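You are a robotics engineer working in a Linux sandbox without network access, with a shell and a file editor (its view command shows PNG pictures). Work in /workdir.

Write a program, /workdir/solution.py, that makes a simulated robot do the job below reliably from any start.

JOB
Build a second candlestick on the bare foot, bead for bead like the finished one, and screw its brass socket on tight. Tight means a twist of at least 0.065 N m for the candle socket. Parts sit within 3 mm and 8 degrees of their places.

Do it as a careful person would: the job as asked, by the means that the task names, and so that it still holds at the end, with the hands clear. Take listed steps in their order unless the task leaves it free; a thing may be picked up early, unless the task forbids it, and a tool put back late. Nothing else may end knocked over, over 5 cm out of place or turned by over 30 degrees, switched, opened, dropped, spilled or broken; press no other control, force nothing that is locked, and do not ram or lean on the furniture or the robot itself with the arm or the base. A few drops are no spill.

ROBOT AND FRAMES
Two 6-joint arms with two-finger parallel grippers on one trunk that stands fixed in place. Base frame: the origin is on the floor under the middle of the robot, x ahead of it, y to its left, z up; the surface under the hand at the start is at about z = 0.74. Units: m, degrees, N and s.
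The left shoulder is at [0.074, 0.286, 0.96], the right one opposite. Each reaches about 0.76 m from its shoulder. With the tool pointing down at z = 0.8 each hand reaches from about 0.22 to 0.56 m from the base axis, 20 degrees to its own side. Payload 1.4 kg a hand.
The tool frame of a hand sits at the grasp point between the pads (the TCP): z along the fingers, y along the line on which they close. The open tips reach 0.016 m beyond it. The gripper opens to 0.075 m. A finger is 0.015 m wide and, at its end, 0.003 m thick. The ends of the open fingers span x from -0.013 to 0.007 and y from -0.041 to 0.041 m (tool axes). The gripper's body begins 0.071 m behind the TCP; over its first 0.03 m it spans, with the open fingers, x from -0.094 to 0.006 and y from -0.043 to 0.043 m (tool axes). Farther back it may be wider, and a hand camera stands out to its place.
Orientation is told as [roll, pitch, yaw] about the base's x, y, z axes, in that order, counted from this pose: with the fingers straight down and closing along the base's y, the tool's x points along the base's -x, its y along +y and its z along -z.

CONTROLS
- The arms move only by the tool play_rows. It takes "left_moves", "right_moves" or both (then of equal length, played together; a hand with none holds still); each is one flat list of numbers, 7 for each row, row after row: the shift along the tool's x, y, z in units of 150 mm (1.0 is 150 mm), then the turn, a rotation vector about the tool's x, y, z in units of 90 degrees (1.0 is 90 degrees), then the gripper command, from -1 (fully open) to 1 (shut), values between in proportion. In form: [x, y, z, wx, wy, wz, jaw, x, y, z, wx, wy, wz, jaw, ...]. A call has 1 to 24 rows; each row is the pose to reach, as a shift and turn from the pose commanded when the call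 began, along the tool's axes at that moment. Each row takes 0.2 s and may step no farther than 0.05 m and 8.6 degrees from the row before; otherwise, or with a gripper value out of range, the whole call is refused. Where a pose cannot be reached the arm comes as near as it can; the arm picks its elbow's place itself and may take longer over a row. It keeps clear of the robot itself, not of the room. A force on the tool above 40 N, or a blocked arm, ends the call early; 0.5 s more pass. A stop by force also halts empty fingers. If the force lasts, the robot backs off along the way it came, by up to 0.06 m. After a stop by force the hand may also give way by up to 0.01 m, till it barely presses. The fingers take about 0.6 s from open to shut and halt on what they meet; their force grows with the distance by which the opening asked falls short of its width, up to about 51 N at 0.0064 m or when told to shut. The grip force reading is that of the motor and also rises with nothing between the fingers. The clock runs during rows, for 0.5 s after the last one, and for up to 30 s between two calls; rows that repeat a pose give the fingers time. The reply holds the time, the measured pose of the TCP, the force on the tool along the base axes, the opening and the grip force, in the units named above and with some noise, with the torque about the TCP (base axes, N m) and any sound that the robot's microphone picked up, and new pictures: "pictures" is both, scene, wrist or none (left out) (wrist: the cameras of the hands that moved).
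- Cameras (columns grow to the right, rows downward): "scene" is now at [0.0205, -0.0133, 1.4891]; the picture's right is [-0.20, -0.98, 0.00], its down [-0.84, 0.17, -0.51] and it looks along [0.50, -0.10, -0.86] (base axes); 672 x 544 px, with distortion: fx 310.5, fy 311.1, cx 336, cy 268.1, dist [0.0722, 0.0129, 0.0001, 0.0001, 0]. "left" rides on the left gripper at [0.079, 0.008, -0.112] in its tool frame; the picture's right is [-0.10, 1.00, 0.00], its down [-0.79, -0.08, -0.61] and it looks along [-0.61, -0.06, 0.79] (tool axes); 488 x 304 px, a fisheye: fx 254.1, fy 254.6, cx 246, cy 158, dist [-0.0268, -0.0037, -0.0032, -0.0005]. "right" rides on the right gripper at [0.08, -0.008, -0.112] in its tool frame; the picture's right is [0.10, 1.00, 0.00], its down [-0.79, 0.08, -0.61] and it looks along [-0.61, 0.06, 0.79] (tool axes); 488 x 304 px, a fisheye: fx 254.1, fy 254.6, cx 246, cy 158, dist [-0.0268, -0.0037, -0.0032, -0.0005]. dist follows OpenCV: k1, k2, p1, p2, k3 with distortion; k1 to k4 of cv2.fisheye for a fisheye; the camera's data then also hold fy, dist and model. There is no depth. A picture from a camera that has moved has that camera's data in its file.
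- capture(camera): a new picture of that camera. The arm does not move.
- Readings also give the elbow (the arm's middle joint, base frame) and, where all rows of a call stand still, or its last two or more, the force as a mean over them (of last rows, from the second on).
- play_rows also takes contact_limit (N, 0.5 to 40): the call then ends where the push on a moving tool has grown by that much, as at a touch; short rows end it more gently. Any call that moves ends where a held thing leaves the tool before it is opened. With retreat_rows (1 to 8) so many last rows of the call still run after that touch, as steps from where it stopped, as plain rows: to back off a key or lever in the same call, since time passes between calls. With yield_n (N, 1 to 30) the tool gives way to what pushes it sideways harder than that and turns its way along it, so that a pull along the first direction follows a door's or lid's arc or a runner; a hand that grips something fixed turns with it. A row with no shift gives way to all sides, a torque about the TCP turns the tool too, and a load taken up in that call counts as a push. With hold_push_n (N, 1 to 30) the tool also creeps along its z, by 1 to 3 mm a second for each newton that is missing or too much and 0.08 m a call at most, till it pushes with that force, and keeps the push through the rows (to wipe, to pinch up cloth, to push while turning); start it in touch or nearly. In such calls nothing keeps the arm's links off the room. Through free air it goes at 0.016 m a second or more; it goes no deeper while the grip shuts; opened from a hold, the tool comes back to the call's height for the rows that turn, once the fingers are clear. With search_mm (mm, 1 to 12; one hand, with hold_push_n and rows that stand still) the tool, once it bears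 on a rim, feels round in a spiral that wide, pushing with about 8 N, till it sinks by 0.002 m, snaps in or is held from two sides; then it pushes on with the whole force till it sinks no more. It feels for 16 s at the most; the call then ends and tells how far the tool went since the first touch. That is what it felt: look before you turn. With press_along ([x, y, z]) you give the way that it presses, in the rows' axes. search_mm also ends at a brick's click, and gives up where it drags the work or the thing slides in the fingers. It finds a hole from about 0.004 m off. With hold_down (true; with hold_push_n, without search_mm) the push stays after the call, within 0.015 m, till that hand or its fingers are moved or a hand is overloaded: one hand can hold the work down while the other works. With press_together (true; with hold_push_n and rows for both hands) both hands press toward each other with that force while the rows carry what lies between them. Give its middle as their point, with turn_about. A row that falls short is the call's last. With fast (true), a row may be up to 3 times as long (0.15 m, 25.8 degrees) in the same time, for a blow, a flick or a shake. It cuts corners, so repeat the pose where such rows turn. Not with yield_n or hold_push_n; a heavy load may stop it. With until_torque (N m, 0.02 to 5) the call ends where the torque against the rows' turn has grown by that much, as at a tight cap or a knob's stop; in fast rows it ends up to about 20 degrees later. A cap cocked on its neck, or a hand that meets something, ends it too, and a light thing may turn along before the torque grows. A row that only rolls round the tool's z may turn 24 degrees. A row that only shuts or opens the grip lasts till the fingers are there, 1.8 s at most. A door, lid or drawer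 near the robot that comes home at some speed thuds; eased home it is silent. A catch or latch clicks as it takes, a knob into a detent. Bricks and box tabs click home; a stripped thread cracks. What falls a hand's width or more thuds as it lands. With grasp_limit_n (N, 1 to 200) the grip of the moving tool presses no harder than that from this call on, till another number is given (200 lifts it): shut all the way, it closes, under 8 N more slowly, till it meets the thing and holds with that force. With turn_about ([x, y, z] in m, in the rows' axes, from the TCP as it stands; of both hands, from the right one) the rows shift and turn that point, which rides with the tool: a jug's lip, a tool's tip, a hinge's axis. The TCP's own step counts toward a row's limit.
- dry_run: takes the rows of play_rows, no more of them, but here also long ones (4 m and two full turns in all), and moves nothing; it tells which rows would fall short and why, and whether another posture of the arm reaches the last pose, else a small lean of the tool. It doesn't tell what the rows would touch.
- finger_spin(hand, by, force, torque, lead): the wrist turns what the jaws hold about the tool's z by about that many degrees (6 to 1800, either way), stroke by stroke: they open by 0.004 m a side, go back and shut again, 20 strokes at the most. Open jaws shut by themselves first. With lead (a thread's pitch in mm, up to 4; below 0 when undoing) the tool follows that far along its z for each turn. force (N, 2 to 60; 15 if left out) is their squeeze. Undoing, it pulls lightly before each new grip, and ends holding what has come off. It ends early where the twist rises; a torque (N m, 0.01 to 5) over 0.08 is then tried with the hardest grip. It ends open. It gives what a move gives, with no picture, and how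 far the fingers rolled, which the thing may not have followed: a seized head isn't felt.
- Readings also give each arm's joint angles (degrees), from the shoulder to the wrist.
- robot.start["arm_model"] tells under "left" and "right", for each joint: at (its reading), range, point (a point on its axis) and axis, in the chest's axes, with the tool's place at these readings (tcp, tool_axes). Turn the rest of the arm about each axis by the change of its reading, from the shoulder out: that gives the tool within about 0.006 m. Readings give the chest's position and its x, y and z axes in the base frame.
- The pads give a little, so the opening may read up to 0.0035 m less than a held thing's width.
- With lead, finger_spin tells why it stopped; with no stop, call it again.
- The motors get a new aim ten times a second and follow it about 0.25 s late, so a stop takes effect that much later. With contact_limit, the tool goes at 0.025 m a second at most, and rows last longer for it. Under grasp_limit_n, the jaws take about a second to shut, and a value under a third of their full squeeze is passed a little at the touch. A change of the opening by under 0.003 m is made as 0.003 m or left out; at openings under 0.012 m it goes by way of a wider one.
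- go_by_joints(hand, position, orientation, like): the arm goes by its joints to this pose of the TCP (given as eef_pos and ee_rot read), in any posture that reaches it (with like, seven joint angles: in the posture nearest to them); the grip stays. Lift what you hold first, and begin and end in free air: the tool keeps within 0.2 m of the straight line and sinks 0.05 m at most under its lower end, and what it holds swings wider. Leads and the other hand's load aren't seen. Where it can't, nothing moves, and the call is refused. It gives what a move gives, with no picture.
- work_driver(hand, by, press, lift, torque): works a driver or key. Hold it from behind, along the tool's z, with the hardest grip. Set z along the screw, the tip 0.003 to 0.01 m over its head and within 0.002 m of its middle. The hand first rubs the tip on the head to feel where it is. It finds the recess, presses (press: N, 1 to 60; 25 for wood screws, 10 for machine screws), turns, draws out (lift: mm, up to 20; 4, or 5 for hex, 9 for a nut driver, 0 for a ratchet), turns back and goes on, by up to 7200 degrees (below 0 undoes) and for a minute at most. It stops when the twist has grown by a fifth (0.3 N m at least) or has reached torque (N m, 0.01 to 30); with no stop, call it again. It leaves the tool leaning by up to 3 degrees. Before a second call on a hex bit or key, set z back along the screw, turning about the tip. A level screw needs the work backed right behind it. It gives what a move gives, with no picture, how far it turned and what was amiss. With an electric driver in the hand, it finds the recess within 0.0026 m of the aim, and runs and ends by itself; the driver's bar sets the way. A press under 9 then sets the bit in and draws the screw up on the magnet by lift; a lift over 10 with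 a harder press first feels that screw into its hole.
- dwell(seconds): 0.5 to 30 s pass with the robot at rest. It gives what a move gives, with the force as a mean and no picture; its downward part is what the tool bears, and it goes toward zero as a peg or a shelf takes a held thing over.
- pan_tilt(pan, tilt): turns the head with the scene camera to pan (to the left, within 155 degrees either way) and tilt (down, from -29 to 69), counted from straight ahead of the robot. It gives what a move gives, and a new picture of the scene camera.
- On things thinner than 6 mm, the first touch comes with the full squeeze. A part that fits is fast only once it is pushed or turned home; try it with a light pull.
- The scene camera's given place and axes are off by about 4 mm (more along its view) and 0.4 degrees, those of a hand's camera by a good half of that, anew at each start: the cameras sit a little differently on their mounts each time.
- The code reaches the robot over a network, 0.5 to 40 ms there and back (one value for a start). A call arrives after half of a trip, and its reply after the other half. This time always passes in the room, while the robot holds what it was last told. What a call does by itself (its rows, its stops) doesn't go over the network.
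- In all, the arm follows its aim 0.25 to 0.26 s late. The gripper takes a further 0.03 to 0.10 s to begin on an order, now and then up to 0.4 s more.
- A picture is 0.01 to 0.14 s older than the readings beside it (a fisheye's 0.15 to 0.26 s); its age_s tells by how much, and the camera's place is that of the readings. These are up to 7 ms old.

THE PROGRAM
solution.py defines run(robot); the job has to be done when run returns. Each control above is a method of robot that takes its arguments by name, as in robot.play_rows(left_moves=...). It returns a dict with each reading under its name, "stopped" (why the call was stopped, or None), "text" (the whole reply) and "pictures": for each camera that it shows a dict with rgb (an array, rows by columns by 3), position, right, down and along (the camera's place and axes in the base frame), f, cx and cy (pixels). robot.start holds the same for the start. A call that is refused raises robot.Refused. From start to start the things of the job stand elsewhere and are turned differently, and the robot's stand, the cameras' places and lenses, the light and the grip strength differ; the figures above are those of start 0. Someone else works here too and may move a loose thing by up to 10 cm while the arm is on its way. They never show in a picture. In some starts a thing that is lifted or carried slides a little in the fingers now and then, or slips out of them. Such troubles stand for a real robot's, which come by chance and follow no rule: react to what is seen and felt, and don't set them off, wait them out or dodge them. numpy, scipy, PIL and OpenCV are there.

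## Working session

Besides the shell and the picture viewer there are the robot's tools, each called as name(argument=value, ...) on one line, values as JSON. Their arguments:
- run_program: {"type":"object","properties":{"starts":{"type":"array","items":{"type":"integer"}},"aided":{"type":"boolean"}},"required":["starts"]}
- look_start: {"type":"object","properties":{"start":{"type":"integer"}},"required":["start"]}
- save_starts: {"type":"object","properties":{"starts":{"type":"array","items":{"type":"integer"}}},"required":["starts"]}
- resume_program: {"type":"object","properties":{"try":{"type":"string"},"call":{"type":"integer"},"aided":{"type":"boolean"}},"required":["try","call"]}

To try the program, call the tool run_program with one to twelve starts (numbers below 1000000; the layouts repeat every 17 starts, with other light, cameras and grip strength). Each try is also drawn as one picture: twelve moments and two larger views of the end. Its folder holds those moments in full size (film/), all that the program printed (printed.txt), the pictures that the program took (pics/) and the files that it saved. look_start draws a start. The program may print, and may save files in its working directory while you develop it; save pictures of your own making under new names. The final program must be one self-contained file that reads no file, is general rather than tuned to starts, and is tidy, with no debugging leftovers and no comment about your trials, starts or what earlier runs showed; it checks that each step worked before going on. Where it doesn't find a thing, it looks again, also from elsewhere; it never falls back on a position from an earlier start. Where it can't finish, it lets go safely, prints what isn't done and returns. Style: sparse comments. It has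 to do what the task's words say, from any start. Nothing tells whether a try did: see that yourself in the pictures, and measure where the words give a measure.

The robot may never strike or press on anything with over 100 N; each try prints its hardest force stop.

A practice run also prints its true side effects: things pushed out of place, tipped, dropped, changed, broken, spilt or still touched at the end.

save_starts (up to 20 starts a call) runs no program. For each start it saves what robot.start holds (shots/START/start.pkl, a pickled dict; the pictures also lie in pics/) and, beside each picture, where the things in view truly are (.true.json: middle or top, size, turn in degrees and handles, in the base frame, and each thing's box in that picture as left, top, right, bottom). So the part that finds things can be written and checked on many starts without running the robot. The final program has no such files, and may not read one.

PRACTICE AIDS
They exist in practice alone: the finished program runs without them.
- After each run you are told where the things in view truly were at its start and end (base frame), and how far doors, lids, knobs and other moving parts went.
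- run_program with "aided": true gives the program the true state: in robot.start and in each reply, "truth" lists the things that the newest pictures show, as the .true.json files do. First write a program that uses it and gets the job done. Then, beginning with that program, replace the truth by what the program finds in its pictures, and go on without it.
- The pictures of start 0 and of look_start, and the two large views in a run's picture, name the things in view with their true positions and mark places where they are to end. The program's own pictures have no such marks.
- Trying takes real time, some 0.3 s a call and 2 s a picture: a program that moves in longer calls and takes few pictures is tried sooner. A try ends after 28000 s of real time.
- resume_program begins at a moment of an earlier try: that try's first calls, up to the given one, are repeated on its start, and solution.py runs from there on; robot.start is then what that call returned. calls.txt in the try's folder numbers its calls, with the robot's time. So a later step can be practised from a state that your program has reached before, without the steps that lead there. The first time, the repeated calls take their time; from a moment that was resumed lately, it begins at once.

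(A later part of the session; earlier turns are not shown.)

```bash
cd /workdir && cat src/space.py src/arm.py src/calib.py
```

```text
# a finger's sections from its end to its root: z, x of its back, thickness; its front lies at x = 0.007
FINGER = np.array([(0.016, -0.002, 0.003), (0.006, -0.009, 0.006), (-0.004, -0.016, 0.010),
                   (-0.017, -0.030, 0.016), (-0.034, -0.048, 0.025), (-0.056, -0.088, 0.035)])


def hand_blocks(gap):
    """Corners of convex blocks, in tool axes, that hide things from the hand's camera."""
    blocks = [[(x, y, z) for x in (-0.1, 0.008) for y in (-0.06, 0.06) for z in (-0.066, -0.1)]]
    for side in (-1, 1):
        sections = [[(x, side * (gap / 2 + y), z) for x in (0.007, back) for y in (0, thick)] for z, back, thick in FINGER]
        blocks += [sum(sections[:3], []), sum(sections[2:], [])]
    return [np.array(block) for block in blocks]


def hand_balls(gap):
    """Balls (x, y, z, radius) in tool axes that cover the fingers, the gripper's body and its camera."""
    balls = []
    for z, back, thick in FINGER:
        front, z = 0.007 - thick / 2, min(z, FINGER_END - thick / 2)
        for x in np.linspace(back, front, 2 + int((front - back) / thick / 1.2)):
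            balls += [(x, side * (gap + thick) / 2, z, thick / 2) for side in (-1, 1)]
    balls += [(x, y, -0.088, 0.019) for x in (-0.078, -0.044, -0.011) for y in (-0.045, -0.015, 0.015, 0.045)]
    balls += [(-0.044, 0, z, 0.036) for z in (-0.115, -0.145, -0.175)] + [(-0.082, 0, -0.11, 0.02)]
    balls += [(x, 0, -0.127, 0.012) for x in (0.0, 0.02, 0.04, 0.06)] + [(0.084, 0, -0.118, 0.022)]
    return np.array(balls)


def load_balls(body):
    if body.kind != 'foot':
        return np.append(body.p, body.shape.size)[None]
    return np.array([[*p, 0.011] for p in body.ring(0.039, -0.077)[::4]] + [[*body.at(h), 0.018] for h in (-0.066, -0.04, -0.01)])


def arm_balls(kin, q, gap, load=None):
    """Centres (poses, balls, 3) and radii of balls that cover an arm from the elbow on."""
    p, R, (elbow, upper, lower, forward) = kin.chain(np.atleast_2d(q))
    hand = hand_balls(gap) if load is None else np.vstack([hand_balls(gap), load])
    links = [elbow + (upper - elbow) * t for t in np.linspace(0, 1, 7)]
    links += [lower + 0.07 * forward, (upper + lower) / 2 + 0.045 * forward]
    centres = np.concatenate([np.stack(links, 1), p[:, None] + hand[:, :3] @ R.transpose(0, 2, 1)], 1)
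    return centres, np.concatenate([np.full(len(links), 0.042), hand[:, 3]])


class Obstacles:
    """Upright cylinders (x, y, top, radius, margin), the other arm's balls, the ground and the robot's own trunk."""

    def __init__(self, posts, balls, over_ground):
        self.posts, self.balls, self.over_ground = np.array(posts, float).reshape(-1, 5), balls, over_ground

    def room(self, centres, radii):
        """Clearance beyond the margins, for each pose."""
        x, y, z = np.moveaxis(centres, -1, 0)
        gaps = np.minimum(self.over_ground(centres), np.maximum(x - 0.155, z - 0.905))
        gaps = np.minimum(gaps, np.hypot(x + 0.03, y) - 0.09)
        for side in (-0.3, 0.3):
            gaps = np.minimum(gaps, np.maximum(np.hypot(x - 0.06, y - side) - 0.07, z - 1.03))
        for px, py, top, radius, margin in self.posts:
            out, over = np.hypot(x - px, y - py) - radius, z - top
            gaps = np.minimum(gaps, np.where((out > 0) & (over > 0), np.hypot(out, over), np.maximum(out, over)) - margin)
        room = (gaps - radii).min(-1)
        if self.balls is not None:
            others, sizes = self.balls
            big, large = radii > 0.004, sizes > 0.004
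            a, b = centres[:, big], others[large]
            apart = np.sqrt(np.maximum((a ** 2).sum(-1)[..., None] + (b ** 2).sum(-1) - 2 * a @ b.T, 0))
            room = np.minimum(room, (apart - radii[big, None] - sizes[large]).min((1, 2)) - 0.015)
        return room


JOINT_LEVER = np.array([0.40, 0.35, 0.33, 0.24, 0.17, 0.10]) * math.pi / 180


def between(a, b, step):
    count = 1 + int(norm((b - a) * JOINT_LEVER) / step)
    return a + (b - a) * np.linspace(0, 1, count + 1)[:, None]


def find_way(kin, a, b, room):
    """Joint waypoints from a to b that keep room(q) positive, by a lazily checked road map."""
    ends = np.minimum(room(np.array([a, b])), 0) - 0.0005

    def free(nodes, i, j):
        steps = between(nodes[i], nodes[j], 0.012)
        near = np.stack([norm((steps - end) * JOINT_LEVER) for end in (a, b)], 1)
        return bool((room(steps) >= (ends * np.clip(1.5 - near / 0.04, 0, 1)).min(1)).all())

    if free([a, b], 0, 1):
        return [a, b]
    rng = np.random.default_rng(len(room(a[None])))
    nodes = [a, b]
    for q in (a, b):
        p, R = kin.pose(q)
        for shift in [UP * h for h in (0.04, 0.1, 0.2)] + [-R[:, 2] * d for d in (0.05, 0.12)]:
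            via, margin = kin.solve(p + shift, R)
            nodes += [via] if margin > 2 else []
    for spread in (0.06, 0.12, 0.2):
        t = rng.uniform(-0.1, 1.1, (300, 1))
        more = a + (b - a) * t + rng.normal(size=(300, 6)) * spread / JOINT_LEVER * [0.6, 0.6, 0.6, 0.5, 0.2, 0.4]
        more = more[((more > kin.limits[:, 0] + 4) & (more < kin.limits[:, 1] - 4)).all(1) & (more[:, 2] > 30)]
        nodes = np.vstack([nodes, more[room(more) > 0.004][:70]])
        cost = norm((nodes[:, None] - nodes) * JOINT_LEVER) + 0.03
        cost[0, 1] = cost[1, 0] = np.inf
        checked = set()
        for _ in range(500):
            length, before = dijkstra(cost, indices=0, return_predecessors=True)
            if not np.isfinite(length[1]):
                break
            way = [1]
            while way[-1] != 0:
                way.append(before[way[-1]])
            for i, j in zip(way, way[1:]):
                if (i, j) not in checked and not free(nodes, i, j):
                    cost[i, j] = cost[j, i] = np.inf
                    break
                checked.add((i, j))
            else:
                return [nodes[i] for i in way[::-1]]
    return None


def flex(torque):
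    """How far play and twist put each link from its motor's reading."""
    play = [0.18, 0.18, 0.18, 0.19, 0.18, 0.1] * np.tanh(torque / [0.11, 0.11, 0.11, 2.0, 0.85, 0.85])
    return -play - torque * [0.05, 0.05, 0.02, 0.02, 0.03, 0.0]


class Arm:
    """Moves one arm in joint space and makes up for the friction and the play of each joint.

    q holds the angles of the links, aim those that the motors were last told.
    """

    def __init__(self, robot, side):
        self.robot, self.side = robot, side
        self.plain, self.kin = Kinematics(robot.start, side), Kinematics(robot.start, side)
        self.friction = np.array([[0.42, 0.45, 0.8, 1.1, 1.0, 0.8], [-0.42, -0.55, -1.1, -0.95, -1.0, -0.8]])
        self.jaw, self.gap, self.aim = -1.0, JAW_SPAN, None
        self.read(robot.start)
        self.lens = View(robot.start['pictures'][side])
        p, R = self.plain.pose(self.motor)
        self.mount = R.T @ (self.lens.p - p), R.T @ self.lens.R
        self.gains, self.held, self.parked = 1.0, None, False
        out = 1 if side == 'left' else -1
        self.home = self.plain.solve(np.array([0.22, 0.48 * out, 1.0]), tool_axes(30 * out, 10))[0]
        self.set_errors(np.zeros(18))

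    def set_errors(self, errors):
        """Those of Kinematics, then the shift (mm) and turn (degrees) of the camera on its mount."""
        self.errors = errors
        self.kin.set_errors(errors[:12])
        self.eye, self.eye_axes = self.mount[0] + errors[12:15] / 1000, self.mount[1] @ rot(np.radians(errors[15:]))

    def camera(self, q):
        p, R = self.kin.pose(q)
        return p + R @ self.eye, R @ self.eye_axes

    def pixels(self, q, points):
        """Where points (poses, n, 3) show in the hand's camera at the poses q."""
        p, R = self.camera(q)
        return self.lens.lens((points - p[:, None]) @ R)

    def balls(self, q, gap=None, held=None):
        held = held or self.held
        return arm_balls(self.kin, q, gap or self.gap, held and load_balls(held))

    def hulls(self, gap):
        return [hull_of(self.lens.lens((block - self.eye) @ self.eye_axes)) for block in hand_blocks(gap)]

    def look(self):
        view = View(self.play(self.aim[None], pictures='wrist')['pictures'][self.side], self.gains)
        view.arm, view.q, view.gap = self, self.q, self.width
        return self.place(view)

    def place(self, view):
        view.p, view.R = self.camera(view.q)
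        view.covered = self.hulls(view.gap)
        return view

    def read(self, reply):
        p = np.array(reply[self.side + '_eef_pos'], float)
        R = Rotation.from_euler('xyz', reply[self.side + '_ee_rot'], degrees=True).as_matrix() @ FINGERS_DOWN
        q = np.delete(np.array(reply[self.side + '_joint angles'], float), 2)
        p0, R0 = self.plain.pose(q)
        weight = np.array([1e4] * 3 + [500] * 3)
        lhs = np.vstack([self.plain.jacobian(q) * weight[:, None], 15 * np.eye(6)])
        rhs = np.concatenate([np.concatenate([p - p0, rotvec(R @ R0.T)]) * weight, np.zeros(6)])
        self.motor = q + np.linalg.lstsq(lhs, rhs, rcond=None)[0]
        self.q = self.motor + flex(self.plain.weight(q) + (0 if self.aim is None else self.aim - self.motor))
        self.width = reply[self.side + '_grip_width']
        self.reply = reply
        return reply

    def take_aim(self):
        """Makes the commanded pose a known one again."""
        self.aim = np.clip(self.motor, self.kin.limits[:, 0] + 1, self.kin.limits[:, 1] - 1)
        p, R = self.plain.pose(self.aim)
        rpy = Rotation.from_matrix(R @ FINGERS_DOWN).as_euler('xyz', degrees=True)
        self.read(self.robot.go_by_joints(hand=self.side, position=p.tolist(), orientation=rpy.tolist(),
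                                          like=np.insert(self.aim, 2, 0).tolist()))

    def leads(self, q):
        """How far the aim must be ahead of each link to move it forward, and to move it back."""
        weight = self.plain.weight(q)[..., None, :]
        push = self.friction + np.abs(weight) * [[0, 0.16, 0, 0, 0, 0], [0, -0.22, 0, -0.05, 0, 0]]
        return push - flex(weight + push)

    def play(self, aims, jaws=None, **options):
        aims = np.clip(aims, self.kin.limits[:, 0] + 0.3, self.kin.limits[:, 1] - 0.3)
        jaws = np.broadcast_to(self.jaw if jaws is None else jaws, len(aims))
        for first in range(0, len(aims), 24):
            part = slice(first, first + 24)
            (p0, R0), (p, R) = self.plain.pose(self.aim), self.plain.pose(aims[part])
            rows = np.column_stack([(p - p0) @ R0 / 0.15, rotvec(R0.T @ R) / (math.pi / 2), jaws[part]])
            reply = self.robot.play_rows(**{self.side + '_moves': rows.ravel().tolist()}, **options)
            short = reply['stopped'] or 'out of reach' in reply['text']
            self.aim, self.jaw = None if short else aims[part][-1], float(jaws[part][-1])
            self.read(reply)
            if short:
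                self.take_aim()
                raise Trouble('the %s arm was stopped: %s' % (self.side, reply['stopped'] or 'out of reach'))
        return reply

    def follow(self, way, speed=0.025, rest=2, free=True, **options):
        """Goes through joint waypoints at up to speed metres a row; in free air it learns the friction."""
        way = np.array(way)
        dense = np.vstack([way[:1]] + [between(a, b, 0.002)[1:] for a, b in zip(way, way[1:])])
        p, R = self.kin.pose(dense)
        turn = np.degrees(norm(rotvec(R[1:] @ R[:-1].transpose(0, 2, 1))))
        rows = np.maximum.reduce([norm(np.diff(p, axis=0)) / speed, turn / min(5.5, speed * 300),
                                  np.abs(np.diff(dense, axis=0)).max(1) / 7])
        clock = np.concatenate([[0], np.cumsum(rows + 1e-9)])
        count = int(clock[-1]) + 3
        pace = np.minimum(np.minimum(np.arange(1, count + 1), np.arange(count, 0, -1)), 3.0)
        ticks = np.cumsum(pace) / pace.sum() * clock[-1]
        path = np.stack([np.interp(ticks, clock, joint) for joint in dense.T], 1)
        lead, held, aims = self.aim - self.q, self.q.copy(), []
        for q, leads in zip(path, self.leads(path)):
            moving = np.abs(q - held) > 0.06
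            wanted = np.where(moving, np.where(q > held, *leads), lead)
            while np.abs(wanted - lead).sum() > 2.5:
                lead = lead + (wanted - lead) * 2.5 / np.abs(wanted - lead).sum()
                aims.append(held + lead)
            lead, held = wanted, np.where(moving, q, held)
            aims.append(held + lead)
        reply = self.play(np.array(aims + aims[-1:] * rest), **options)
        last = path[-1] - path[max(-4, -len(path))]
        for joint in np.nonzero((np.abs(last) > 0.4) & (np.abs(last) < 6) & free & (rest > 0))[0]:
            self.friction[int(last[joint] < 0), joint] += 0.3 * np.clip(held - self.q, -0.5, 0.5)[joint]
        return reply

    def settle(self, goal, slack=0.15, tries=4):
        """Works each joint to within slack degrees of the goal and leaves it at rest in its dead band."""
        extra, leads = np.zeros(6), self.leads(goal)
        for _ in range(tries):
            miss, before = goal - self.q, self.q
            off = np.abs(miss) > slack
            if not off.any():
                break
            aim = np.where(off, goal + np.where(miss > 0, *leads) + np.sign(miss) * extra, self.q + leads.mean(0))
            self.play(np.array([(self.aim + aim) / 2, aim, aim]))
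            extra = np.where(off & (np.abs(self.q - before) < 0.07), extra + 0.15, 0)

    def grip(self, gap, rows=3, **options):
        self.gap = gap
        return self.play(np.array([self.aim] * rows), 1 - 2 * gap / JAW_SPAN, **options)

    def line(self, p, R=None, start=None):
        """Joint waypoints along a straight line of the TCP, or None if it leaves the arm's reach."""
        p0, R0 = self.kin.pose(self.q if start is None else start)
        turn = np.zeros(3) if R is None else rotvec(R @ R0.T)
        count = 2 + int(norm(p - p0) / 0.008 + norm(turn) / 0.08)
        way = [self.kin.solve(p0 + (p - p0) * t, rot(turn * t) @ R0) for t in np.linspace(0, 1, count)]
        return [q for q, _ in way] if min(margin for _, margin in way[1:]) > 0 else None


# how far off the joint readings (degrees), the arm's root (mm, degrees) and the camera's mount (mm, degrees) tend to be
ARM_DOUBT = np.array([2.5] * 6 + [8.0] * 3 + [0.8] * 3 + [2.5, 1.3, 3.0] + [0.3] * 3)


def in_sight(arm, pixels, gap, margin):
    flat = pixels.reshape(-1, 2)
    free = arm.lens.shows(flat, margin)
    for hull in arm.hulls(gap):
        free &= depth_inside(hull, flat) < -margin
    return free.reshape(pixels.shape[:-1])


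def telling_poses(arm, marks, room, count):
    """Poses from which the marks tell the most about the arm's errors, in a short order."""
    rng = np.random.default_rng(1)
    poses = []
    while len(poses) < 800:
        mark = marks[rng.integers(len(marks))]
        R = tool_axes(arm.kin.bearing(mark) + rng.uniform(-85, 85), rng.uniform(-25, 40), rng.uniform(-25, 25))
        ray = R @ arm.eye_axes @ unit([rng.uniform(-0.5, 0.5), rng.uniform(-0.5, 0), 1])
        q, margin = arm.kin.solve(mark - ray * rng.uniform(0.19, 0.36) - R @ arm.eye, R)
        poses += [q] if margin > 8 else []
    poses = np.array(poses)
    poses = poses[room(poses) > 0.025]
    errors, pixels = arm.errors, arm.pixels(poses, marks[None])
    worth = in_sight(arm, pixels, JAW_SPAN, 25) & (norm(marks - arm.camera(poses)[0][:, None]) < 0.45)
    slopes = []
    for step in np.diag(ARM_DOUBT) / 100:
        arm.set_errors(errors + step)
        slopes.append(100 * (arm.pixels(poses, marks[None]) - pixels) * worth[..., None])
    arm.set_errors(errors)
    slopes = np.stack(slopes, -1).reshape(len(poses), -1, 18)
    gains, known, chosen = slopes.transpose(0, 2, 1) @ slopes, np.eye(18), []
    for _ in range(min(count, len(poses))):
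        chosen.append(int(np.argmax(np.linalg.slogdet(known + gains)[1])))
        known = known + gains[chosen[-1]]
        gains[chosen[-1]] = 0
    order = [arm.q]
    while chosen:
        nearest = min(chosen, key=lambda i: norm((poses[i] - order[-1]) * JOINT_LEVER))
        chosen.remove(nearest)
        order.append(poses[nearest])
    return order[1:]


FINGERTIPS = np.array([(0.0052, -0.0397, 0.0155), (0.0052, 0.0397, 0.0155)])


def find_fingertips(arm, views):
    """Pixels of the two open fingertips, from pictures with changing backgrounds."""
    shades = np.array([view.light.max(2) / np.median(view.light.max(2)[:120]) for view in views])
    grey = np.sort(np.minimum(shades, 1), 0)[-2].astype(np.float32)
    steps, found = np.arange(-24, 24, 0.2, dtype=np.float32), []
    for guess in np.float32(arm.lens.lens((FINGERTIPS - arm.mount[0]) @ arm.mount[1])):
        patch = cv2.remap(grey, *np.meshgrid(guess[0] + steps, guess[1] + steps), cv2.INTER_CUBIC)
        dark = patch < (np.percentile(patch[-30:], 10) + np.median(patch[:70])) / 2
        labels = cv2.connectedComponents(dark.astype(np.uint8))[1]
        rows, columns = np.nonzero(labels == np.bincount(labels[-10:][dark[-10:]]).argmax())
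        end = rows[12]
        found.append(guess + [steps[columns[rows < end + 14]].mean(), steps[end]])
    return np.array(found)


def solve_errors(arms, scene, marks, heights, sights):
    """Fits the arms' errors, the scene camera's place and the marks' places to the directions in which these were seen.

    sights holds (view, index of the mark, direction in the camera's axes); heights are those the marks should have.
    """
    groups = []
    for arm in arms + [None]:
        own = [sight for sight in sights if getattr(sight[0], 'arm', None) is arm]
        groups.append((np.array([view.q for view, _, _ in own]) if arm else None,
                       np.array([i for _, i, _ in own], int), np.array([way for _, _, way in own]).reshape(-1, 3)))
    doubt = np.concatenate([ARM_DOUBT] * len(arms) + [[5, 5, 6, 0.4, 0.4, 0.4], np.full(marks.size, 30)])
    first = 18 * len(arms)

    def unpack(x):
        x = x * doubt
        for k, arm in enumerate(arms):
            arm.set_errors(x[18 * k:18 * k + 18])
        scene.p, scene.R = scene.given[0] + x[first:first + 3] / 1000, scene.given[1] @ rot(np.radians(x[first + 3:first + 6]))
        return marks + x[first + 6:].reshape(-1, 3) / 1000

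    def misses(x):
        points, parts = unpack(x), []
        for arm, (q, index, ways) in zip(arms + [None], groups):
            if len(index):
                p, R = arm.camera(q) if arm else (scene.p, scene.R)
                parts.append((unit(((points[index] - p)[:, None] @ R)[:, 0]) - ways)[:, :2].ravel() / (0.002 if arm else 0.003))
        parts += [(arm.lens.lens((FINGERTIPS - arm.eye) @ arm.eye_axes) - arm.tips).ravel() / 0.35 for arm in arms]
        return np.concatenate(parts + [(points[:, 2] - heights) / 0.0008])

    x = np.zeros(len(doubt))
    for scale in (100, 20, 8, 4, 2.5, 2, 2):
        miss = misses(x)
        slopes = np.stack([(misses(x + step) - miss) / 1e-3 for step in np.eye(len(x)) * 1e-3], 1)
        for _ in range(3):
            weight = 1 / (1 + ((miss if _ == 0 else miss + slopes @ step) / scale) ** 2)
            step = -np.linalg.solve(slopes.T * weight @ slopes + np.eye(len(x)), slopes.T @ (weight * miss) + x)
        x = x + step
    return unpack(x), float(np.percentile(np.abs(misses(x)), 70))
```

```bash
cd /workdir && cat src/bench.py src/job.py src/rec.py scratch/e9.py
```

```text
BOSS, TIP = -0.062, 0.084


class Bench:
    """What is known to stand and lie on the work top."""

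    def __init__(self):
        self.things, self.stack = [], []
        self.foot = self.model = self.desk = None

    def top(self):
        return BOSS + sum(2 * SHAPES[kind].half for kind in self.stack)

    def threaded(self):
        tops = BOSS + np.cumsum([2 * SHAPES[kind].half for kind in self.stack])
        return [Body(kind, self.foot.at(top - SHAPES[kind].half), self.foot.axis) for kind, top in zip(self.stack, tops)]

    def stands(self):
        return [self.foot, self.model, Body('stack', self.model.p, self.model.axis)] + self.threaded()

    def update(self, view):
        """Takes in a picture of the scene camera; what has stayed in place keeps its known pose."""
        self.desk = self.desk or Desk(view)
        places = stands(view, self.desk)
        if len(places) < 2:
            raise Trouble('the two feet are not both in sight')
        known = [self.model, self.foot]
        if self.foot:
            places = min(places, places[::-1], key=lambda ps: sum(norm(p - body.p) for p, body in zip(ps, known)))
        self.model, self.foot = (body if body and norm((body.at(-0.079) - p)[:2]) < 0.009 else Body('foot', p + 0.077 * UP)
                                 for body, p in zip(known, places))
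        behind = paint(view, self.stands(), 0.012) | ~view.free
        old, self.things = self.things, []
        for kind, p, _, _ in loose_things(view, self.stands(), 0.004, self.desk):
            same = [body for body in old if body.kind == kind and norm((body.p - p)[:2]) < body.shape.radius * 0.9]
            self.things.append(same[0] if same else Body(kind, p))
            old = [body for body in old if body not in same]
        for body in old:
            column, row = np.clip(view.project(body.p).astype(int), 0, np.array(behind.shape[::-1]) - 1)
            self.things += [body] if behind[row, column] else []

    def add_from(self, view):
        """Takes in things that only a hand's camera shows."""
        for kind, p, _, whole in loose_things(view, self.stands() + self.things, 0.012, self.desk):
            self.things += [Body(kind, p)] if whole and norm(p - view.p) < 0.4 else []

    def posts(self, low, tall, skip=()):
        """Cylinders round the things, with a margin for the low ones and one for the tall ones."""
        posts = [(*body.p[:2], body.p[2] + body.shape.below(-body.axis),
                  body.shape.radius if body.examined and body.tilt() < 5 else body.shape.size, low)
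                 for body in self.things if body not in skip]
        for stand in (self.foot, self.model):
            if stand in skip:
                continue
            slope = norm(stand.axis[:2]) if stand.examined else 0.2 * (abs(self.desk.past_board(stand.p)) < 0.05)
            posts += [(*stand.at(h)[:2], stand.at(h)[2] + r * slope, r, low) for r, h in ((0.048, -0.078), (0.03, -0.071))]
            for h in (-0.04, 0.0, 0.04, TIP if stand is self.foot else 0.113):
                radius = 0.021 if stand is self.model else 0.017 if h < self.top() + 0.04 else 0.004
                posts.append((*stand.at(h)[:2], stand.at(h)[2], radius + slope * (0.04 if stand.examined else h + TIP), tall))
        return posts

    def over_ground(self, points, leaning=None):
        """Height over the table and the board, which lies wholly behind the lower face of a disc that leans on it."""
        z = points[..., 2]
        gap = np.minimum(z - TABLE, np.hypot(np.maximum(self.desk.past_board(points) - 0.003, 0), np.maximum(z - BOARD, 0)))
        if leaning:
            axis = leaning.axis * np.sign(leaning.axis[2])
            gap = np.maximum(gap, np.minimum(z - leaning.lowest(), (points - leaning.p) @ axis + leaning.shape.half))
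        return gap


class Job:
    def __init__(self, robot):
        self.robot, self.bench = robot, Bench()
        self.arms = [Arm(robot, 'left'), Arm(robot, 'right')]
        self.rng = np.random.default_rng(0)
        self.doubt = 0.03

    def obstacles(self, arm, low, tall, skip=(), over_ground=None):
        other = self.arms[1 - self.arms.index(arm)]
        centres, radii = other.balls(other.q)
        return Obstacles(self.bench.posts(low + self.doubt, tall + self.doubt, skip), (centres[0], radii),
                         over_ground or (lambda points: points[..., 2] - BOARD - low - self.doubt))

    def room(self, arm, low=0.012, tall=0.022, skip=()):
        obstacles = self.obstacles(arm, low, tall, skip)
        return lambda q: obstacles.room(*arm.balls(q))

    def travel(self, arm, goal, **options):
        other = self.arms[1 - self.arms.index(arm)]
        if not other.parked:
            self.park(other)
        way = find_way(arm.kin, arm.q, goal, self.room(arm))
        if way is None:
            raise Trouble('the %s arm finds no free way' % arm.side)
        arm.parked = False
        return arm.follow(way, **options)

    def park(self, arm):
        if not arm.parked:
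            way = [arm.q, arm.home] if self.bench.foot is None else find_way(arm.kin, arm.q, arm.home, self.room(arm))
            if way is None:
                raise Trouble('the %s arm finds no way back' % arm.side)
            arm.follow(way, 0.035, rest=0)
            arm.parked = True

    def scene_view(self, picture):
        view = View(picture, self.gains)
        view.p, view.R = self.scene.p, self.scene.R
        return view

    def survey(self):
        for arm in self.arms:
            self.park(arm)
        self.bench.update(self.scene_view(self.robot.capture(camera='scene')['pictures']['scene']))

    def get_bearings(self):
        """Looks over the work top and learns how far the arms' readings and the cameras' places are off."""
        for arm in self.arms:
            arm.take_aim()
            self.park(arm)
        picture = self.robot.pan_tilt(pan=0, tilt=58)['pictures']['scene']
        self.gains = white_balance([View(picture)])
        scene, bench = View(picture, self.gains), self.bench
        self.scene, scene.given = scene, (scene.p, scene.R)
        bench.update(scene)
        found = [thing for thing in loose_things(scene, bench.stands(), 0.004, bench.desk) if thing[0] != 'socket']
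        if len(found) < 4:
            raise Trouble('too few beads are in sight')
        marks = np.array([p for _, p, _, _ in found])
        heights = np.array([bench.desk.level(p) + SHAPES[kind].half for kind, p, _, _ in found])
        views = []
        for arm in self.arms:
            own = []
            for q in telling_poses(arm, marks, self.room(arm), 7):
                self.travel(arm, q, speed=0.035)
                own.append(arm.look())
            arm.gains = white_balance(own)
            for view in own:
                view.balance(arm.gains)
            arm.tips = find_fingertips(arm, own)
            views += own
        for grow, near in ((0.015, 0.045), (0.004, 0.012)):
            sights = [(scene, i, way) for i, (_, _, way, _) in enumerate(found)]
            for view in views:
                for kind, p, way, whole in loose_things(view.arm.place(view), bench.stands(), grow, bench.desk):
                    misses = [norm(mark - p) if thing[0] == kind else 1 for thing, mark in zip(found, marks)]
                    sights += [(view, int(np.argmin(misses)), way)] if whole and min(misses) < near else []
            marks, miss = solve_errors(self.arms, scene, marks, heights, sights)
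            bench = self.bench = Bench()
            bench.update(scene)
        note('calibration', len(sights), miss, [(b.kind, b.p) for b in bench.things])
        if miss > 2.5:
            raise Trouble('the cameras do not agree')
        self.doubt = 0.0

    def vantage(self, arm, points, distance, dip, unlike=(), behind=()):
        """A pose from which the points show from about that distance and dip, along another line than those given."""
        centre, room = points.mean(0), self.room(arm)
        poses, costs, sights = [], [], []
        for _ in range(500):
            R = tool_axes(arm.kin.bearing(centre) + self.rng.uniform(-75, 75), 62 - dip + self.rng.uniform(-20, 35))
            sight = R @ arm.eye_axes @ unit([self.rng.uniform(-0.4, 0.4), self.rng.uniform(-0.42, 0.1), 1])
            far = distance * self.rng.uniform(0.9, 1.8)
            q, margin = arm.kin.solve(centre - far * sight - R @ arm.eye, R)
            if margin > 4:
                poses.append(q), sights.append(far * sight)
                costs.append(3 * far / distance + abs(90 - angle(sight, -UP) - dip) / 15 + 2 * norm((q - arm.q) * JOINT_LEVER)
                             + sum(max(0, 35 - angle(sight, other)) for other in unlike) / 10)
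        if not poses:
            raise Trouble('the %s arm cannot look there' % arm.side)
        poses, sights = np.array(poses), np.array(sights)
        lines = centre - sights[:, None] * np.linspace(0.2, 1, 12)[:, None]
        screens = Obstacles(self.bench.posts(-0.01, 0.0, behind), None, lambda points: np.ones(points.shape[:-1]))
        costs = np.array(costs) + 6 * (screens.room(lines, 0.018 * np.linspace(1, 0.2, 12)) < 0)
        costs += 20 * (1 - in_sight(arm, arm.pixels(poses, points[None]), arm.gap, 8).mean(1)) + 100 * (room(poses) < 0.002)
        if costs.min() > 100:
            raise Trouble('the %s arm cannot look there' % arm.side)
        return poses[costs.argmin()]

    def look_at(self, arm, body, distance, dip, earlier=()):
        if body.kind == 'foot':
            points = np.vstack([body.ring(0.03, -0.08)[::18], [body.at(h) for h in np.linspace(-0.06, 0.11, 7)]])
        else:
            points = body.p + np.vstack([np.eye(3), -np.eye(3)]) * body.shape.size * 1.2
        self.travel(arm, self.vantage(arm, points, distance, dip, [body.p - view.p for view in earlier], [body]), speed=0.03)
        return arm.look()

    def nearest_arm(self, p):
        return min(self.arms, key=lambda arm: arm.kin.distance(p))


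import pickle, time, traceback
NOTES = []
def note(*a):
    r = note.robot
    t = next((x[2]['time'] for x in r.log[::-1] if 'time' in x[2]), 0)
    print('[%d %.0fs]' % (len(r.log), t), *[round(x, 4) if isinstance(x, float) else x for x in a], file=note.out, flush=True)
def tag(name, **data):
    note.robot.log[-1] = note.robot.log[-1][:3] + (name,)
    note.robot.log.append(('data', data, {}, name))
class Rec:
    def __init__(self, robot):
        self._r, self.start, self.Refused, self.log = robot, robot.start, robot.Refused, [('start', {}, robot.start, '')]
        self.tag = ''
    def __getattr__(self, name):
        f = getattr(self._r, name)
        def call(**kw):
            r = f(**kw)
            self.log.append((name, dict(kw), r, self.tag))
            return r
        return call
    def save(self):
        pickle.dump(self.log, open('log.pkl', 'wb'))

def run(robot):
    np.set_printoptions(precision=4, suppress=True, linewidth=170)
    r = note.robot = Rec(robot); note.out = open('notes.txt', 'w')
    try:
        experiment(r)
    except Exception:
        note(traceback.format_exc()); print(traceback.format_exc()[-300:])
    finally:
        r.save()


def experiment(robot):
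    job = Job(robot); job.get_bearings(); job.survey(); b = job.bench
    tag('errors', errors=[a.errors for a in job.arms], gains=[a.gains for a in job.arms], desk=vars(b.desk), bodies=[(x.kind, x.p) for x in [b.model, b.foot] + b.things])
    todo = [b.model, b.foot] + [t for t in b.things if t.kind not in ('black', 'purple')]
    for arm in job.arms[::-1]:
        for body in sorted([t for t in todo if job.nearest_arm(t.p) is arm], key=lambda t: t.p[1]):
            views = []
            for dist, dip in ((0.22, 20), (0.22, 35)) if body is b.model else ((0.22, 30), (0.22, 50)) if body is b.foot else ((0.16, 42), (0.17, 60)):
                try: views.append(job.look_at(arm, body, dist, dip, views))
                except Trouble as e: print(body.kind, e); continue
                tag('close', index=([b.model, b.foot] + b.things).index(body))
    job.survey()
```

```bash
cd /workdir && cat tools/moves.py tools/dev.py tools/lg.py tools/vis.py tools/mock.py; cat scratch/p1.py; ls runs; ls runs/016_start35; cat runs/016_start35/notes.txt | head; cat scratch/e7.py | head -90
```

```text
# when things moved in an aided run, and how near the arms' modelled surface came meanwhile
import sys,glob; sys.path.insert(0,'/workdir/tools')
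from vis import *
class R0:
    def __init__(s,st): s.start=st
def setup(L):
    arms=[Arm(R0(L[0][2]),s) for s in('left','right')]
    D=[kw for n,kw,r,t in L if n=='data' and t=='errors']
    if D:
        for a,e,g in zip(arms,D[0]['errors'],D[0]['gains']): a.set_errors(e); a.gains=g
    return arms,(D[0] if D else None)
def moves(run):
    L=load(run); arms,_=setup(L); last={}; path=[]
    for i,(n,kw,r,tg) in enumerate(L):
        if 'left_eef_pos' in r:
            for a in arms:
                q0=a.q; a.read(r); qs=[a.q]
                if a.side+'_moves' in kw:
                    rows=np.array(kw[a.side+'_moves']).reshape(-1,7); p0,R=a.plain.pose(q0)
                    qs+=[a.plain.solve(p0+R@w[:3]*.15,R@rot(w[3:6]*math.pi/2))[0] for w in rows]
                    path.append((i,a.side,*arm_balls(a.kin,np.array(qs),a.width)))
        T=r.get('truth') or []
        sp=[t for t in T if 'spacer' in t['name']]
        for t in T:
            k=t['name']; c=np.array(t['centre'])
            if 'spacer' in k:
                old=[x for x in last if 'spacer' in x]
                if len(old)<2 and all(norm(last[x][1]-c)>.003 for x in old): k+=str(len(old))
                else:
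                    k=min(old,key=lambda x:norm(last[x][1]-c))
                    if norm(last[k][1]-c)>.003 and len(sp)==2:
                        o=np.array([s for s in sp if s is not t][0]['centre']); k=max(old,key=lambda x:norm(last[x][1]-o))
            if k in last and norm(last[k][1]-c)>.0025:
                j,c0,t0=last[k]; near=min([((norm(ce-c0)-ra).min(),ii,s) for ii,s,ce,ra in path if ii>j] or [(9,0,'')])
                print(run,k[:14],'calls %d-%d'%(j,i),c0,'t%d'%t0,'->',c,'t%d'%t['tilt'],'nearest %.0f mm at %d %s'%(near[0]*1000,near[1],near[2]))
            last[k]=(i,c,t['tilt'])
def replay(L,arms):
    """steps the arms through a log; yields (index, name, kw, reply, tag)"""
    for a in arms: a.aim=None; a.read(L[0][2]); a.aim=a.motor.copy()
    for i,(n,kw,r,t) in enumerate(L):
        if 'left_eef_pos' in r:
            for a in arms:
                if n=='go_by_joints' and kw['hand']==a.side: a.aim=np.delete(kw['like'],2)
                if a.side+'_moves' in kw:
                    p0,R=a.plain.pose(a.aim); w=np.array(kw[a.side+'_moves'][-7:]); a.aim=a.plain.solve(p0+R@w[:3]*.15,R@rot(w[3:6]*math.pi/2))[0]
                a.read(r)
        yield i,n,kw,r,t
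def views_of(L,arms):
    out=[]
    for i,n,kw,r,t in replay(L,arms):
        for a in arms:
            if n=='play_rows' and a.side in (r.get('pictures') or {}):
                w=View(r['pictures'][a.side],a.gains); w.arm,w.q,w.gap=a,a.q,a.width; w.truth=r.get('truth'); w.call,w.tag=i,t; out.append(a.place(w))
    return out
if __name__=='__main__':
    for pat in sys.argv[1:]:
        for d in sorted(glob.glob('/workdir/runs/'+pat)): moves(d.split('/')[-1])
import sys; sys.path[:0]=['/workdir/tools']
from lg import *
def src(*names):
    g={}
    exec(compile(''.join(open(f'/workdir/src/{n}.py').read() for n in names),'<src>','exec'),g)
    return g
np.set_printoptions(precision=4,suppress=True,linewidth=170)
def toolpose(r,side):
    from scipy.spatial.transform import Rotation
    return np.array(r[side+'_eef_pos']),Rotation.from_euler('xyz',r[side+'_ee_rot'],degrees=True).as_matrix()@np.diag([-1.,1,-1])
import pickle,sys,numpy as np,cv2
def load(run): return pickle.load(open(f'/workdir/runs/{run}/log.pkl','rb'))
def extra(text):
    return [l for l in text.split('\n') if not l.startswith(('time:','left_','right_','chest','head pan'))]
def sheet(ims,cols,path='/workdir/scratch/m.png',scale=1,labels=None):
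    ims=[np.ascontiguousarray(cv2.resize(i,None,fx=scale,fy=scale,interpolation=cv2.INTER_CUBIC if scale>=1 else cv2.INTER_AREA)) for i in ims]
    h=max(i.shape[0] for i in ims);w=max(i.shape[1] for i in ims)
    rows=-(-len(ims)//cols);M=np.zeros((rows*h,cols*w,3),np.uint8)
    for k,i in enumerate(ims):
        if labels: cv2.putText(i,str(labels[k]),(3,14),0,0.5,(255,255,0),1)
        M[k//cols*h:k//cols*h+i.shape[0],k%cols*w:k%cols*w+i.shape[1]]=i
    cv2.imwrite(path,M[...,::-1])
COL=[(200,0,0),(0,130,0),(0,0,220),(200,130,0),(160,0,160),(0,150,150),(0,0,0)]
def plot(series,title='',w=560,h=260,line=True,equal=False):
    im=np.full((h,w,3),255,np.uint8)
    X=np.concatenate([np.asarray(s[0],float) for s in series]);Y=np.concatenate([np.asarray(s[1],float) for s in series])
    x0,x1,y0,y1=X.min(),X.max()+1e-9,Y.min(),Y.max()+1e-9
    fx=lambda x:int(45+(x-x0)/(x1-x0)*(w-55)); fy=lambda y:int(h-20-(y-y0)/(y1-y0)*(h-40))
    def ticks(a,b):
        s=10**np.floor(np.log10((b-a)/4)); s*= 5 if (b-a)/s>20 else 2 if (b-a)/s>10 else 1
        return np.arange(np.ceil(a/s),b/s)*s
    for t in ticks(x0,x1): cv2.line(im,(fx(t),15),(fx(t),h-20),(225,225,225)); cv2.putText(im,'%g'%t,(fx(t)-8,h-5),0,.35,(0,0,0))
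    for t in ticks(y0,y1): cv2.line(im,(45,fy(t)),(w,fy(t)),(225,225,225)); cv2.putText(im,'%.3g'%t,(2,fy(t)+3),0,.35,(0,0,0))
    for k,(x,y) in enumerate(series):
        P=[(fx(a),fy(b)) for a,b in zip(x,y)]
        if line: cv2.polylines(im,[np.array(P)],False,COL[k%7],1,cv2.LINE_AA)
        for p in P: cv2.circle(im,p,2,COL[k%7],-1)
    cv2.putText(im,title,(50,12),0,.45,(0,0,0))
    return im
import sys; sys.path[:0]=['/workdir/tools']
from dev import *
G=src('base','camera','shapes','fit','spot','pose','space','arm','calib','bench','job'); globals().update(G)
KIND={'blue r':'blue','brass ':'spacer','red bi':'red','white ':'white','green ':'green','orange':'orange','candle ':'socket','purple':'purple','black ':'black','candles':'foot'}
def kind(t): return next((v for k,v in KIND.items() if t['name'].startswith(k)),None)
def overlay(v,bodies,size=300,half=None,reach=2):
    c=v.project(bodies[0].p); half=half or 1.35*max(bodies[0].shape.radius,bodies[0].shape.half)/norm(bodies[0].p-v.p)*v.focal[0]+4
    s=size/2/half; M=np.array([[s,0,size/2-s*c[0]],[0,s,size/2-s*c[1]]])
    im=cv2.warpAffine((255*(v.rgb/255.)**.7).astype(np.uint8),M,(size,size),flags=cv2.INTER_CUBIC)
    for b in bodies:
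        pts,nr,mi,st,rim=sightings(b,v,reach); px=v.project(pts)
        for p,n,m,k in zip(px,nr,mi,st):
            cv2.circle(im,tuple(((M[:,:2]@p+M[:,2])*16).astype(int)),14,(0,255,0),-1,cv2.LINE_AA,4)
            if k>.3*np.median(st): cv2.circle(im,tuple(((M[:,:2]@(p+m*n)+M[:,2])*16).astype(int)),14,(255,0,255),-1,cv2.LINE_AA,4)
    return im
# crude stand-in for the robot: checks row limits and follows the command with a dead band
import pickle,sys,json,math,numpy as np,runpy
sys.path.insert(0,'/workdir/tools')
from truth import truth
from dev import src
G=src('base'); rot,rotvec,FD,Rotation=G['rot'],G['rotvec'],G['FINGERS_DOWN'],G['Rotation']
class Mock:
    class Refused(Exception): pass
    def __init__(s,n):
        s.start=pickle.load(open(f'/workdir/shots/{n}/start.pkl','rb')); s.truth=truth(f'/workdir/shots/{n}'); s.start['truth']=s.truth
        s.k={h:G['Kinematics'](s.start,h) for h in('left','right')}
        s.q={h:np.delete(s.start[h+'_joint angles'],2) for h in s.k}; s.aim={h:s.k[h].pose(s.q[h]) for h in s.k}; s.w={h:.075 for h in s.k}; s.calls=0;s.t=0
    def reply(s):
        s.calls+=1; s.t+=.5
        r=dict(s.start); r['text']='';r['time']=s.t
        for h in s.k:
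            p,R=s.k[h].pose(s.q[h]); r[h+'_eef_pos']=p.round(4).tolist(); r[h+'_ee_rot']=Rotation.from_matrix(R@FD).as_euler('xyz',degrees=True).round(1).tolist()
            r[h+'_joint angles']=np.insert(s.q[h],2,0).round(1).tolist(); r[h+'_grip_width']=s.w[h]
        return r
    def to(s,h,p,R):
        q,m=s.k[h].solve(p,R); s.q[h]=np.clip(s.q[h],q-np.array([.45,1.4,.6,1.2,1.1,.7]),q+np.array([.45,1.9,1.1,1.2,1.1,.7])); s.aim[h]=(p,R)
    def go_by_joints(s,hand,position,orientation,like=None):
        s.to(hand,np.array(position),Rotation.from_euler('xyz',orientation,degrees=True).as_matrix()@FD); return s.reply()
    def play_rows(s,**kw):
        for h in s.k:
            if h+'_moves' in kw:
                rows=np.array(kw[h+'_moves']).reshape(-1,7); assert len(rows)<=24
                p0,R0=s.aim[h]
                for r in rows:
                    p,R=p0+R0@r[:3]*.15,R0@rot(r[3:6]*math.pi/2)
                    d,a=np.linalg.norm(p-s.aim[h][0]),np.degrees(np.linalg.norm(rotvec(R@s.aim[h][1].T)))
                    if d>.05 or a>8.6 or abs(r[6])>1: raise s.Refused(f'step {d} {a}')
                    s.to(h,p,R); s.w[h]=(1-r[6])*.0375; s.t+=.2
        return s.reply()
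    def dwell(s,**k): return s.reply()
    pan_tilt=capture=dwell
if __name__=='__main__':
    import os; g=runpy.run_path('/workdir/solution.py'); os.chdir('/workdir/scratch'); m=Mock(int(sys.argv[1])); g['run'](m); print('calls',m.calls,'time',m.t)
import sys,time; sys.path.insert(0,'/workdir/tools')
from moves import *
np.set_printoptions(precision=1)
def cases(run):
    L=load(run); arms,D=setup(L); out={}
    for (n,kw,r,t),(n2,kw2,_,_) in zip(L,L[1:]):
        if t=='close' and n!='data':
            a=[a for a in arms if a.side in r['pictures']][0]; a.read(r)
            w=View(r['pictures'][a.side],a.gains); w.arm,w.q,w.gap=a,a.q,a.width; a.place(w); w.truth=r['truth']
            out.setdefault(kw2['index'],[]).append(w)
    B=[Body(k,p) for k,p in D['bodies']]; desk=Desk.__new__(Desk); vars(desk).update(D['desk'])
    for b in B:
        if b.kind=='socket': b.p=b.p+(np.array([.02,0,1.49])-b.p)*.015/.73
    return B,out,desk,L
if __name__=='__main__':
  ims=[];lab=[];R={}
  for d in sorted(glob.glob('runs/01[56]_*')):
    B,out,desk,L=cases(d[5:]); rows=[]
    for i,views in out.items():
        if i<2: continue
        b=B[i]; T=[t for t in views[-1].truth if kind(t)==b.kind]
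        if not T: print(d,b.kind,'no truth'); continue
        t=min(T,key=lambda t:norm(b.p-t['centre'])); t0=time.time()
        f=find_pose(b,views,[x for x in B if x is not b]+[Body('stack',B[0].p)])
        if f is None: print(d[5:],b.kind,'gone; truly %.0f mm off'%(1000*norm(b.p-t['centre']))); continue
        tt=t['tilt'] if b.kind=='socket' else min(t['tilt'],180-t['tilt'])
        rows.append((b.kind,(f.p-t['centre'])*1000,tt,f.tilt(),f.score,f,views))
    g=np.median([r[1] for r in rows],0)*[1,1,0]
    for k,e,tt,ft,sc,f,views in rows:
        R.setdefault(k,[]).append([*(e-g),ft-tt,sc])
        if abs(tt-ft)>7 or norm(e-g)>3 or tt>3:
            bad=abs(tt-ft)>7 or norm(e-g)>3
            print(d[9:],k,e-g,'tilt %d/%d score %.2f'%(tt,ft,sc),len(views),'BAD'*int(bad))
            if bad: ims+=[overlay(v,[f],150) for v in views[:2]]; lab+=[d[14:]+k]*len(views[:2])
  for k,v in R.items(): v=np.array(v); print(k,len(v),'med',np.median(v[:,:4],0),'sd',v[:,:4].std(0),'score %.2f min %.2f'%(np.median(v[:,4]),v[:,4].min()))
  sheet(ims,8,labels=lab)
002_start1
004_start1
005_start1
005_start2
006_start1
006_start2
007_start2
008_start24
008_start4
009_start4
010_start4
011_start4
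012_start4
013_start102
013_start103
013_start104
013_start105
013_start107
013_start110
013_start113
013_start114
013_start116
014_start0
014_start1
015_start0
016_start35
016_start37
016_start39
016_start41
016_start42
016_start43
016_start46
016_start48
016_start50
017_start28
calls.txt
film
film.png
log.pkl
notes.txt
pics
printed.txt
solution.py
[40 94s] calibration 71 0.8143 [('red', array([ 0.415 , -0.1873,  0.759 ])), ('orange', array([ 0.2916, -0.1408,  0.758 ])), ('spacer', array([0.3083, 0.3043, 0.7525])), ('spacer', array([0.451 , 0.0722, 0.7525])), ('socket', array([ 0.4905, -0.1055,  0.7525])), ('green', array([ 0.4235, -0.0353,  0.761 ])), ('blue', array([0.2486, 0.1669, 0.761 ])), ('purple', array([ 0.353 , -0.1653,  0.761 ])), ('white', array([0.3628, 0.0669, 0.753 ])), ('black', array([0.4156, 0.151 , 0.761 ]))]

def experiment(robot):
    arms = L, Rt = [Arm(robot, 'left'), Arm(robot, 'right')]
    offs = [np.array([0,3.2,-2.5,2.75,3.1,-4]), np.array([-1.85,1.2,-1.9,2.3,-2.85,-3.5])]
    out = open('notes.txt', 'w')
    def say(*a): print(*a, file=out, flush=True)
    for a, s, off in zip(arms, (1, -1), offs):
        a.take_aim(); a.set_offset(off)
        a.park = a.kin.solve(np.array([0.22, s * 0.48, 1.0]), tool_axes(s * 30, 10))[0]
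        a.follow([a.q, a.park])
    T = {}
    def look(tag='', cams=()):
        robot.tag = tag
        seen = list(robot.capture(camera='scene')['truth'])
        for c in cams: seen += robot.capture(camera=c)['truth']
        robot.tag = ''
        for t in seen:
            n = t['name']
            if 'spacer' in n:
                old = [k for k in T if 'spacer' in k]
                d = [norm(np.array(T[k]['centre']) - t['centre']) for k in old]
                if len(old) < 2 and (not d or min(d) > .01): n += str(len(old))
                else:
                    n = old[int(np.argmin(d))]
                    if min(d) > .01 and 'spacer' in look.held: n = look.held
            T[n] = t
    look.held = ''
    def st(n): t = T[n]; return '%s %s tilt %s yaw %s' % (n[:8], t['centre'], t['tilt'], t['yaw'])
    def room(a, skip=(), load=None, gap=None):
        o = arms[1 - arms.index(a)]
        c, r = arm_balls(o.kin, o.q, o.gap)
        obs = Obstacles([p[:4] + (min(p[4], .015),) for p in truth_posts([t for k, t in T.items() if k not in skip])], (c[0], r), 0.745)
        return lambda q: obs.room(*arm_balls(a.kin, q, a.gap if gap is None else gap, load))
    def travel(a, q, **k):
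        way = find_way(a.kin, a.q, q, room(a, **k))
        if way is None: raise Trouble('no way')
        a.follow(way)
    def az(a, p): return math.degrees(math.atan2(p[1] - a.kin.root[1], p[0] - a.kin.root[0]))
    def glide(a, p, R=None, speed=0.008, settle=True):
        way = a.line(p, R); a.follow(way, speed)
        if settle: a.settle(way[-1], 0.15, 4)
    def observer(o, a, c):
        rng = np.random.default_rng(0); best = None; rm = room(o)
        Ra = a.kin.pose(a.q)[1]
        for i in range(4000):
            R = tool_axes(az(o, c) + rng.uniform(-80, 80), rng.uniform(10, 80))
            d = rng.uniform(0.09, 0.22)
            ray = unit(np.array([-0.61, 0, 0.79]) + rng.uniform(0.0, 0.45) * np.array([0.79, 0, 0.61]) + [0, rng.uniform(-0.8, 0.8), 0])
            p = c - R @ (ray * d + [0.08, 0, -0.112])
            cost = d + 0.15 * abs((R @ ray)[2]) + 0.1 * abs(abs((R @ ray) @ Ra[:, 1]) - .85)
            if best and cost > best[0]: continue
            q, m = o.kin.solve(p, R)
            if m < 5 or rm(q[None])[0] < 0.02: continue
            best = (cost, q, d, R @ ray)
        say('observer', best)
        return best[1]

    def more(r): return [l for l in r['text'].split('\n') if not l.startswith(('time', 'left', 'right', 'chest', 'head'))]
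    def carry(a, p, R, step=0.04):
        p0, R0 = a.kin.pose(a.q); n = 1 + int(norm(p - p0) / step); turn = rotvec(R @ R0.T)
        for t in list(np.linspace(0, 1, n + 1)[1:]) + [1, 1]:
            goal = a.kin.solve(p0 + (p - p0) * t, rot(turn * t) @ R0)[0]
            aim = a.aim + (goal - a.q) * 0.9
            a.play(np.array([a.aim + (aim - a.aim) * u for u in (.15, .4, .65, .85, 1, 1)]))
            say('  carry', (a.kin.pose(a.q)[0] - a.kin.pose(goal)[0]) * 1000, a.aim - a.q)
    look()
    a = Rt; F = 'candlestick foot'
    c = np.array(T[F]['centre']); p = c + [0, 0, 0.03]; R = tool_axes(az(a, c), 30)
    a.grip(0.04)
    travel(a, a.kin.solve(p - 0.06 * R[:, 2], R)[0]); glide(a, p)
    r = a.grip(0, rows=6, grasp_limit_n=50); look('foot held', ['right']); say('held', a.width, r['right_finger_force'], st(F))
    carry(a, p + [0, 0, 0.06], R, 0.02); look('foot up', ['right']); say('up', st(F), a.kin.pose(a.q)[0], a.reply['right_ft_force'])
    spot = np.array([0.303, -0.09, p[2] + 0.06]); R2 = tool_axes(az(a, spot), 30)
    carry(a, spot, R2); look('foot over', ['right']); say('over', st(F), a.kin.pose(a.q)[0])
    carry(a, spot - [0, 0, 0.072], R2, 0.02); look('foot down'); say('down', st(F), a.kin.pose(a.q)[0], a.reply['right_ft_force'], a.aim - a.q)
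    a.play(np.array([a.aim + (a.q - a.aim) * u for u in (.3, .6, 1, 1)])); look(); say('relaxed', st(F))
    a.grip(0.04, rows=4); glide(a, a.kin.pose(a.q)[0] - 0.06 * R2[:, 2], settle=False); look(); say('free', st(F))
    name = 'candle socket'
    c = np.array(T[name]['centre']); R = tool_axes(az(a, c), 0); p = c + [0, 0, 0.013] + R @ [-0.0035, 0.0065, 0]
    a.grip(0.05); travel(a, a.kin.solve(p + [0, 0, .04], R)[0]); look('pre socket', ['right']); glide(a, p); look('at socket', ['right'])
    a.grip(0, rows=6, grasp_limit_n=20); a.gap = 0.028; say('held', a.width)
    glide(a, p + [-0.02, 0, 0.04]); look('up socket', ['right'])
    pp, RR = a.kin.pose(a.q); rel = RR.T @ (T[name]['centre'] - pp); say('up', st(name), 'rel mm', rel * 1000)
    tip = np.array(T[F]['centre']) + [0, 0, 0.084]; h = 0.019
    R = tool_axes(az(a, tip), 0); goal = tip + [0, 0, h + 0.02] - R @ rel
    travel(a, a.kin.solve(goal, R)[0], skip=[name], load=np.array([[*rel, 0.024]]))
    for k in range(5):
        look('align socket', ['right'])
        tip = np.array(T[F]['centre']) + [0, 0, 0.084]
        miss = tip + [0, 0, h + 0.004] - T[name]['centre']; say('align', st(name), 'miss', miss * 1000)
```

```bash
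cd /workdir && cat scratch/p2.py; ls scratch; cat scratch/p5.py | head -60
```

```text
# contour-fit bearings of upright beads in all wrist views -> cache
import sys,time,pickle; sys.path.insert(0,'/workdir/tools')
from moves import *
out={}
for d in sorted(glob.glob('runs/01[56]_*')):
    L=load(d[5:]); arms,D=setup(L); S=[]
    allT={}
    for i,(n,kw,r,t) in enumerate(L):
        for a in arms:
            if n=='play_rows' and a.side in (r.get('pictures') or {}):
                a.read(r); w=View(r['pictures'][a.side],a.gains); w.arm,w.q,w.gap=a,a.q,a.width; a.place(w)
                for th in r['truth']:
                    k=kind(th)
                    if k in(None,'foot','socket') or 3<th['tilt']<177: continue
                    b=Body(k,th['centre']); px=w.project(b.p)
                    if not in_sight(a,px[None],w.gap,25)[0] or norm(b.p-w.p)>.4: continue
                    pa=patch_of(b,w,[])
                    if pa is None or not pa.whole: continue
                    far=norm(b.p-w.p); f=fit(Body(k,w.p+far*pa.sight,UP,.003,.02),[w],(3,2,1.5))
                    if f.score>.6: S.append(dict(side=a.side,call=i,tag=t,q=a.q,kind=k,true=b.p,way=(f.p-w.p)@w.R,blob=pa.sight@w.R,score=f.score))
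    out[d[5:]]=(S,D['errors']); print(d,len(S))
pickle.dump(out,open('scratch/p2.pkl','wb'))
Z.pkl
c1.py
e1.py
e10.py
e2.py
e3.py
e4.py
e5.py
e6.py
e7.py
e8.py
e9.py
head.py
log.pkl
m.png
notes.txt
p1.py
p2.pkl
p2.py
p3.py
p4.pkl
p4.py
p5.py
p6.pkl
p6.py
p6dir.pkl
p6push.pkl
s1.py
s2.py
s3.py
s4.py
t1.py
t2.py
t3.py
t4.py
v1.py
v2.py
v3.py
v4.py
import sys,time,pickle; sys.path.insert(0,'/workdir/tools')
from moves import *
np.set_printoptions(precision=2,linewidth=200)
A=pickle.load(open('scratch/p4.pkl','rb')); names=list(A[0]['F']); SIG=.3
def ev(own,shared,show=False):
    H=np.eye(len(shared))/100; g=np.zeros(len(shared)); tot=0; keep=[]
    for a in A:
        B=np.hstack([a['J']*ARM_DOUBT,a['JL']*.3]+[a['F'][n][:,None]*s for n,s in own.items()]); K=B@B.T+np.eye(len(B))*SIG**2; Ki=np.linalg.inv(K)
        X=np.array([a['F'][n] for n in shared]).reshape(len(shared),len(B)).T
        tot+=a['m']@Ki@a['m']+np.linalg.slogdet(K)[1]; H+=X.T@Ki@X; g+=X.T@Ki@a['m']; keep.append((B,Ki,X))
    c=-np.linalg.solve(H,g) if shared else np.zeros(0); tot+=g@c+ (np.linalg.slogdet(H*100)[1] if shared else 0)
    if show:
        print(dict(zip(shared,c.round(2)))); r=[];Z=[]
        for a,(B,Ki,X) in zip(A,keep):
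            u=Ki@(a['m']+X@c); r.append(u*SIG**2); z=-B.T@u; Z.append(np.r_[z[:18]*ARM_DOUBT,z[len(z)-len(own):]*list(own.values())])
        print('rms',np.concatenate(r).std(),np.array([x.std() for x in r])); Z=np.array(Z); print('mean',Z.mean(0)); print('sd',Z.std(0)); return Z
    return tot
if __name__=='__main__':
  own={};shared=[];base=ev(own,shared); ev(own,shared,True)
  for it in range(11):
    c=[(ev(own,shared+[n]),n,0) for n in names if n not in shared]+[(ev({**own,n:s},shared),n,s) for n in names if n not in own for s in(.3,1,4)]
    c.sort(); print([(round(v-base),n,s) for v,n,s in c[:5]]); base,n,s=c[0]
    if s: own[n]=s
    else: shared.append(n)
  ev(own,shared,True); print(own)
```

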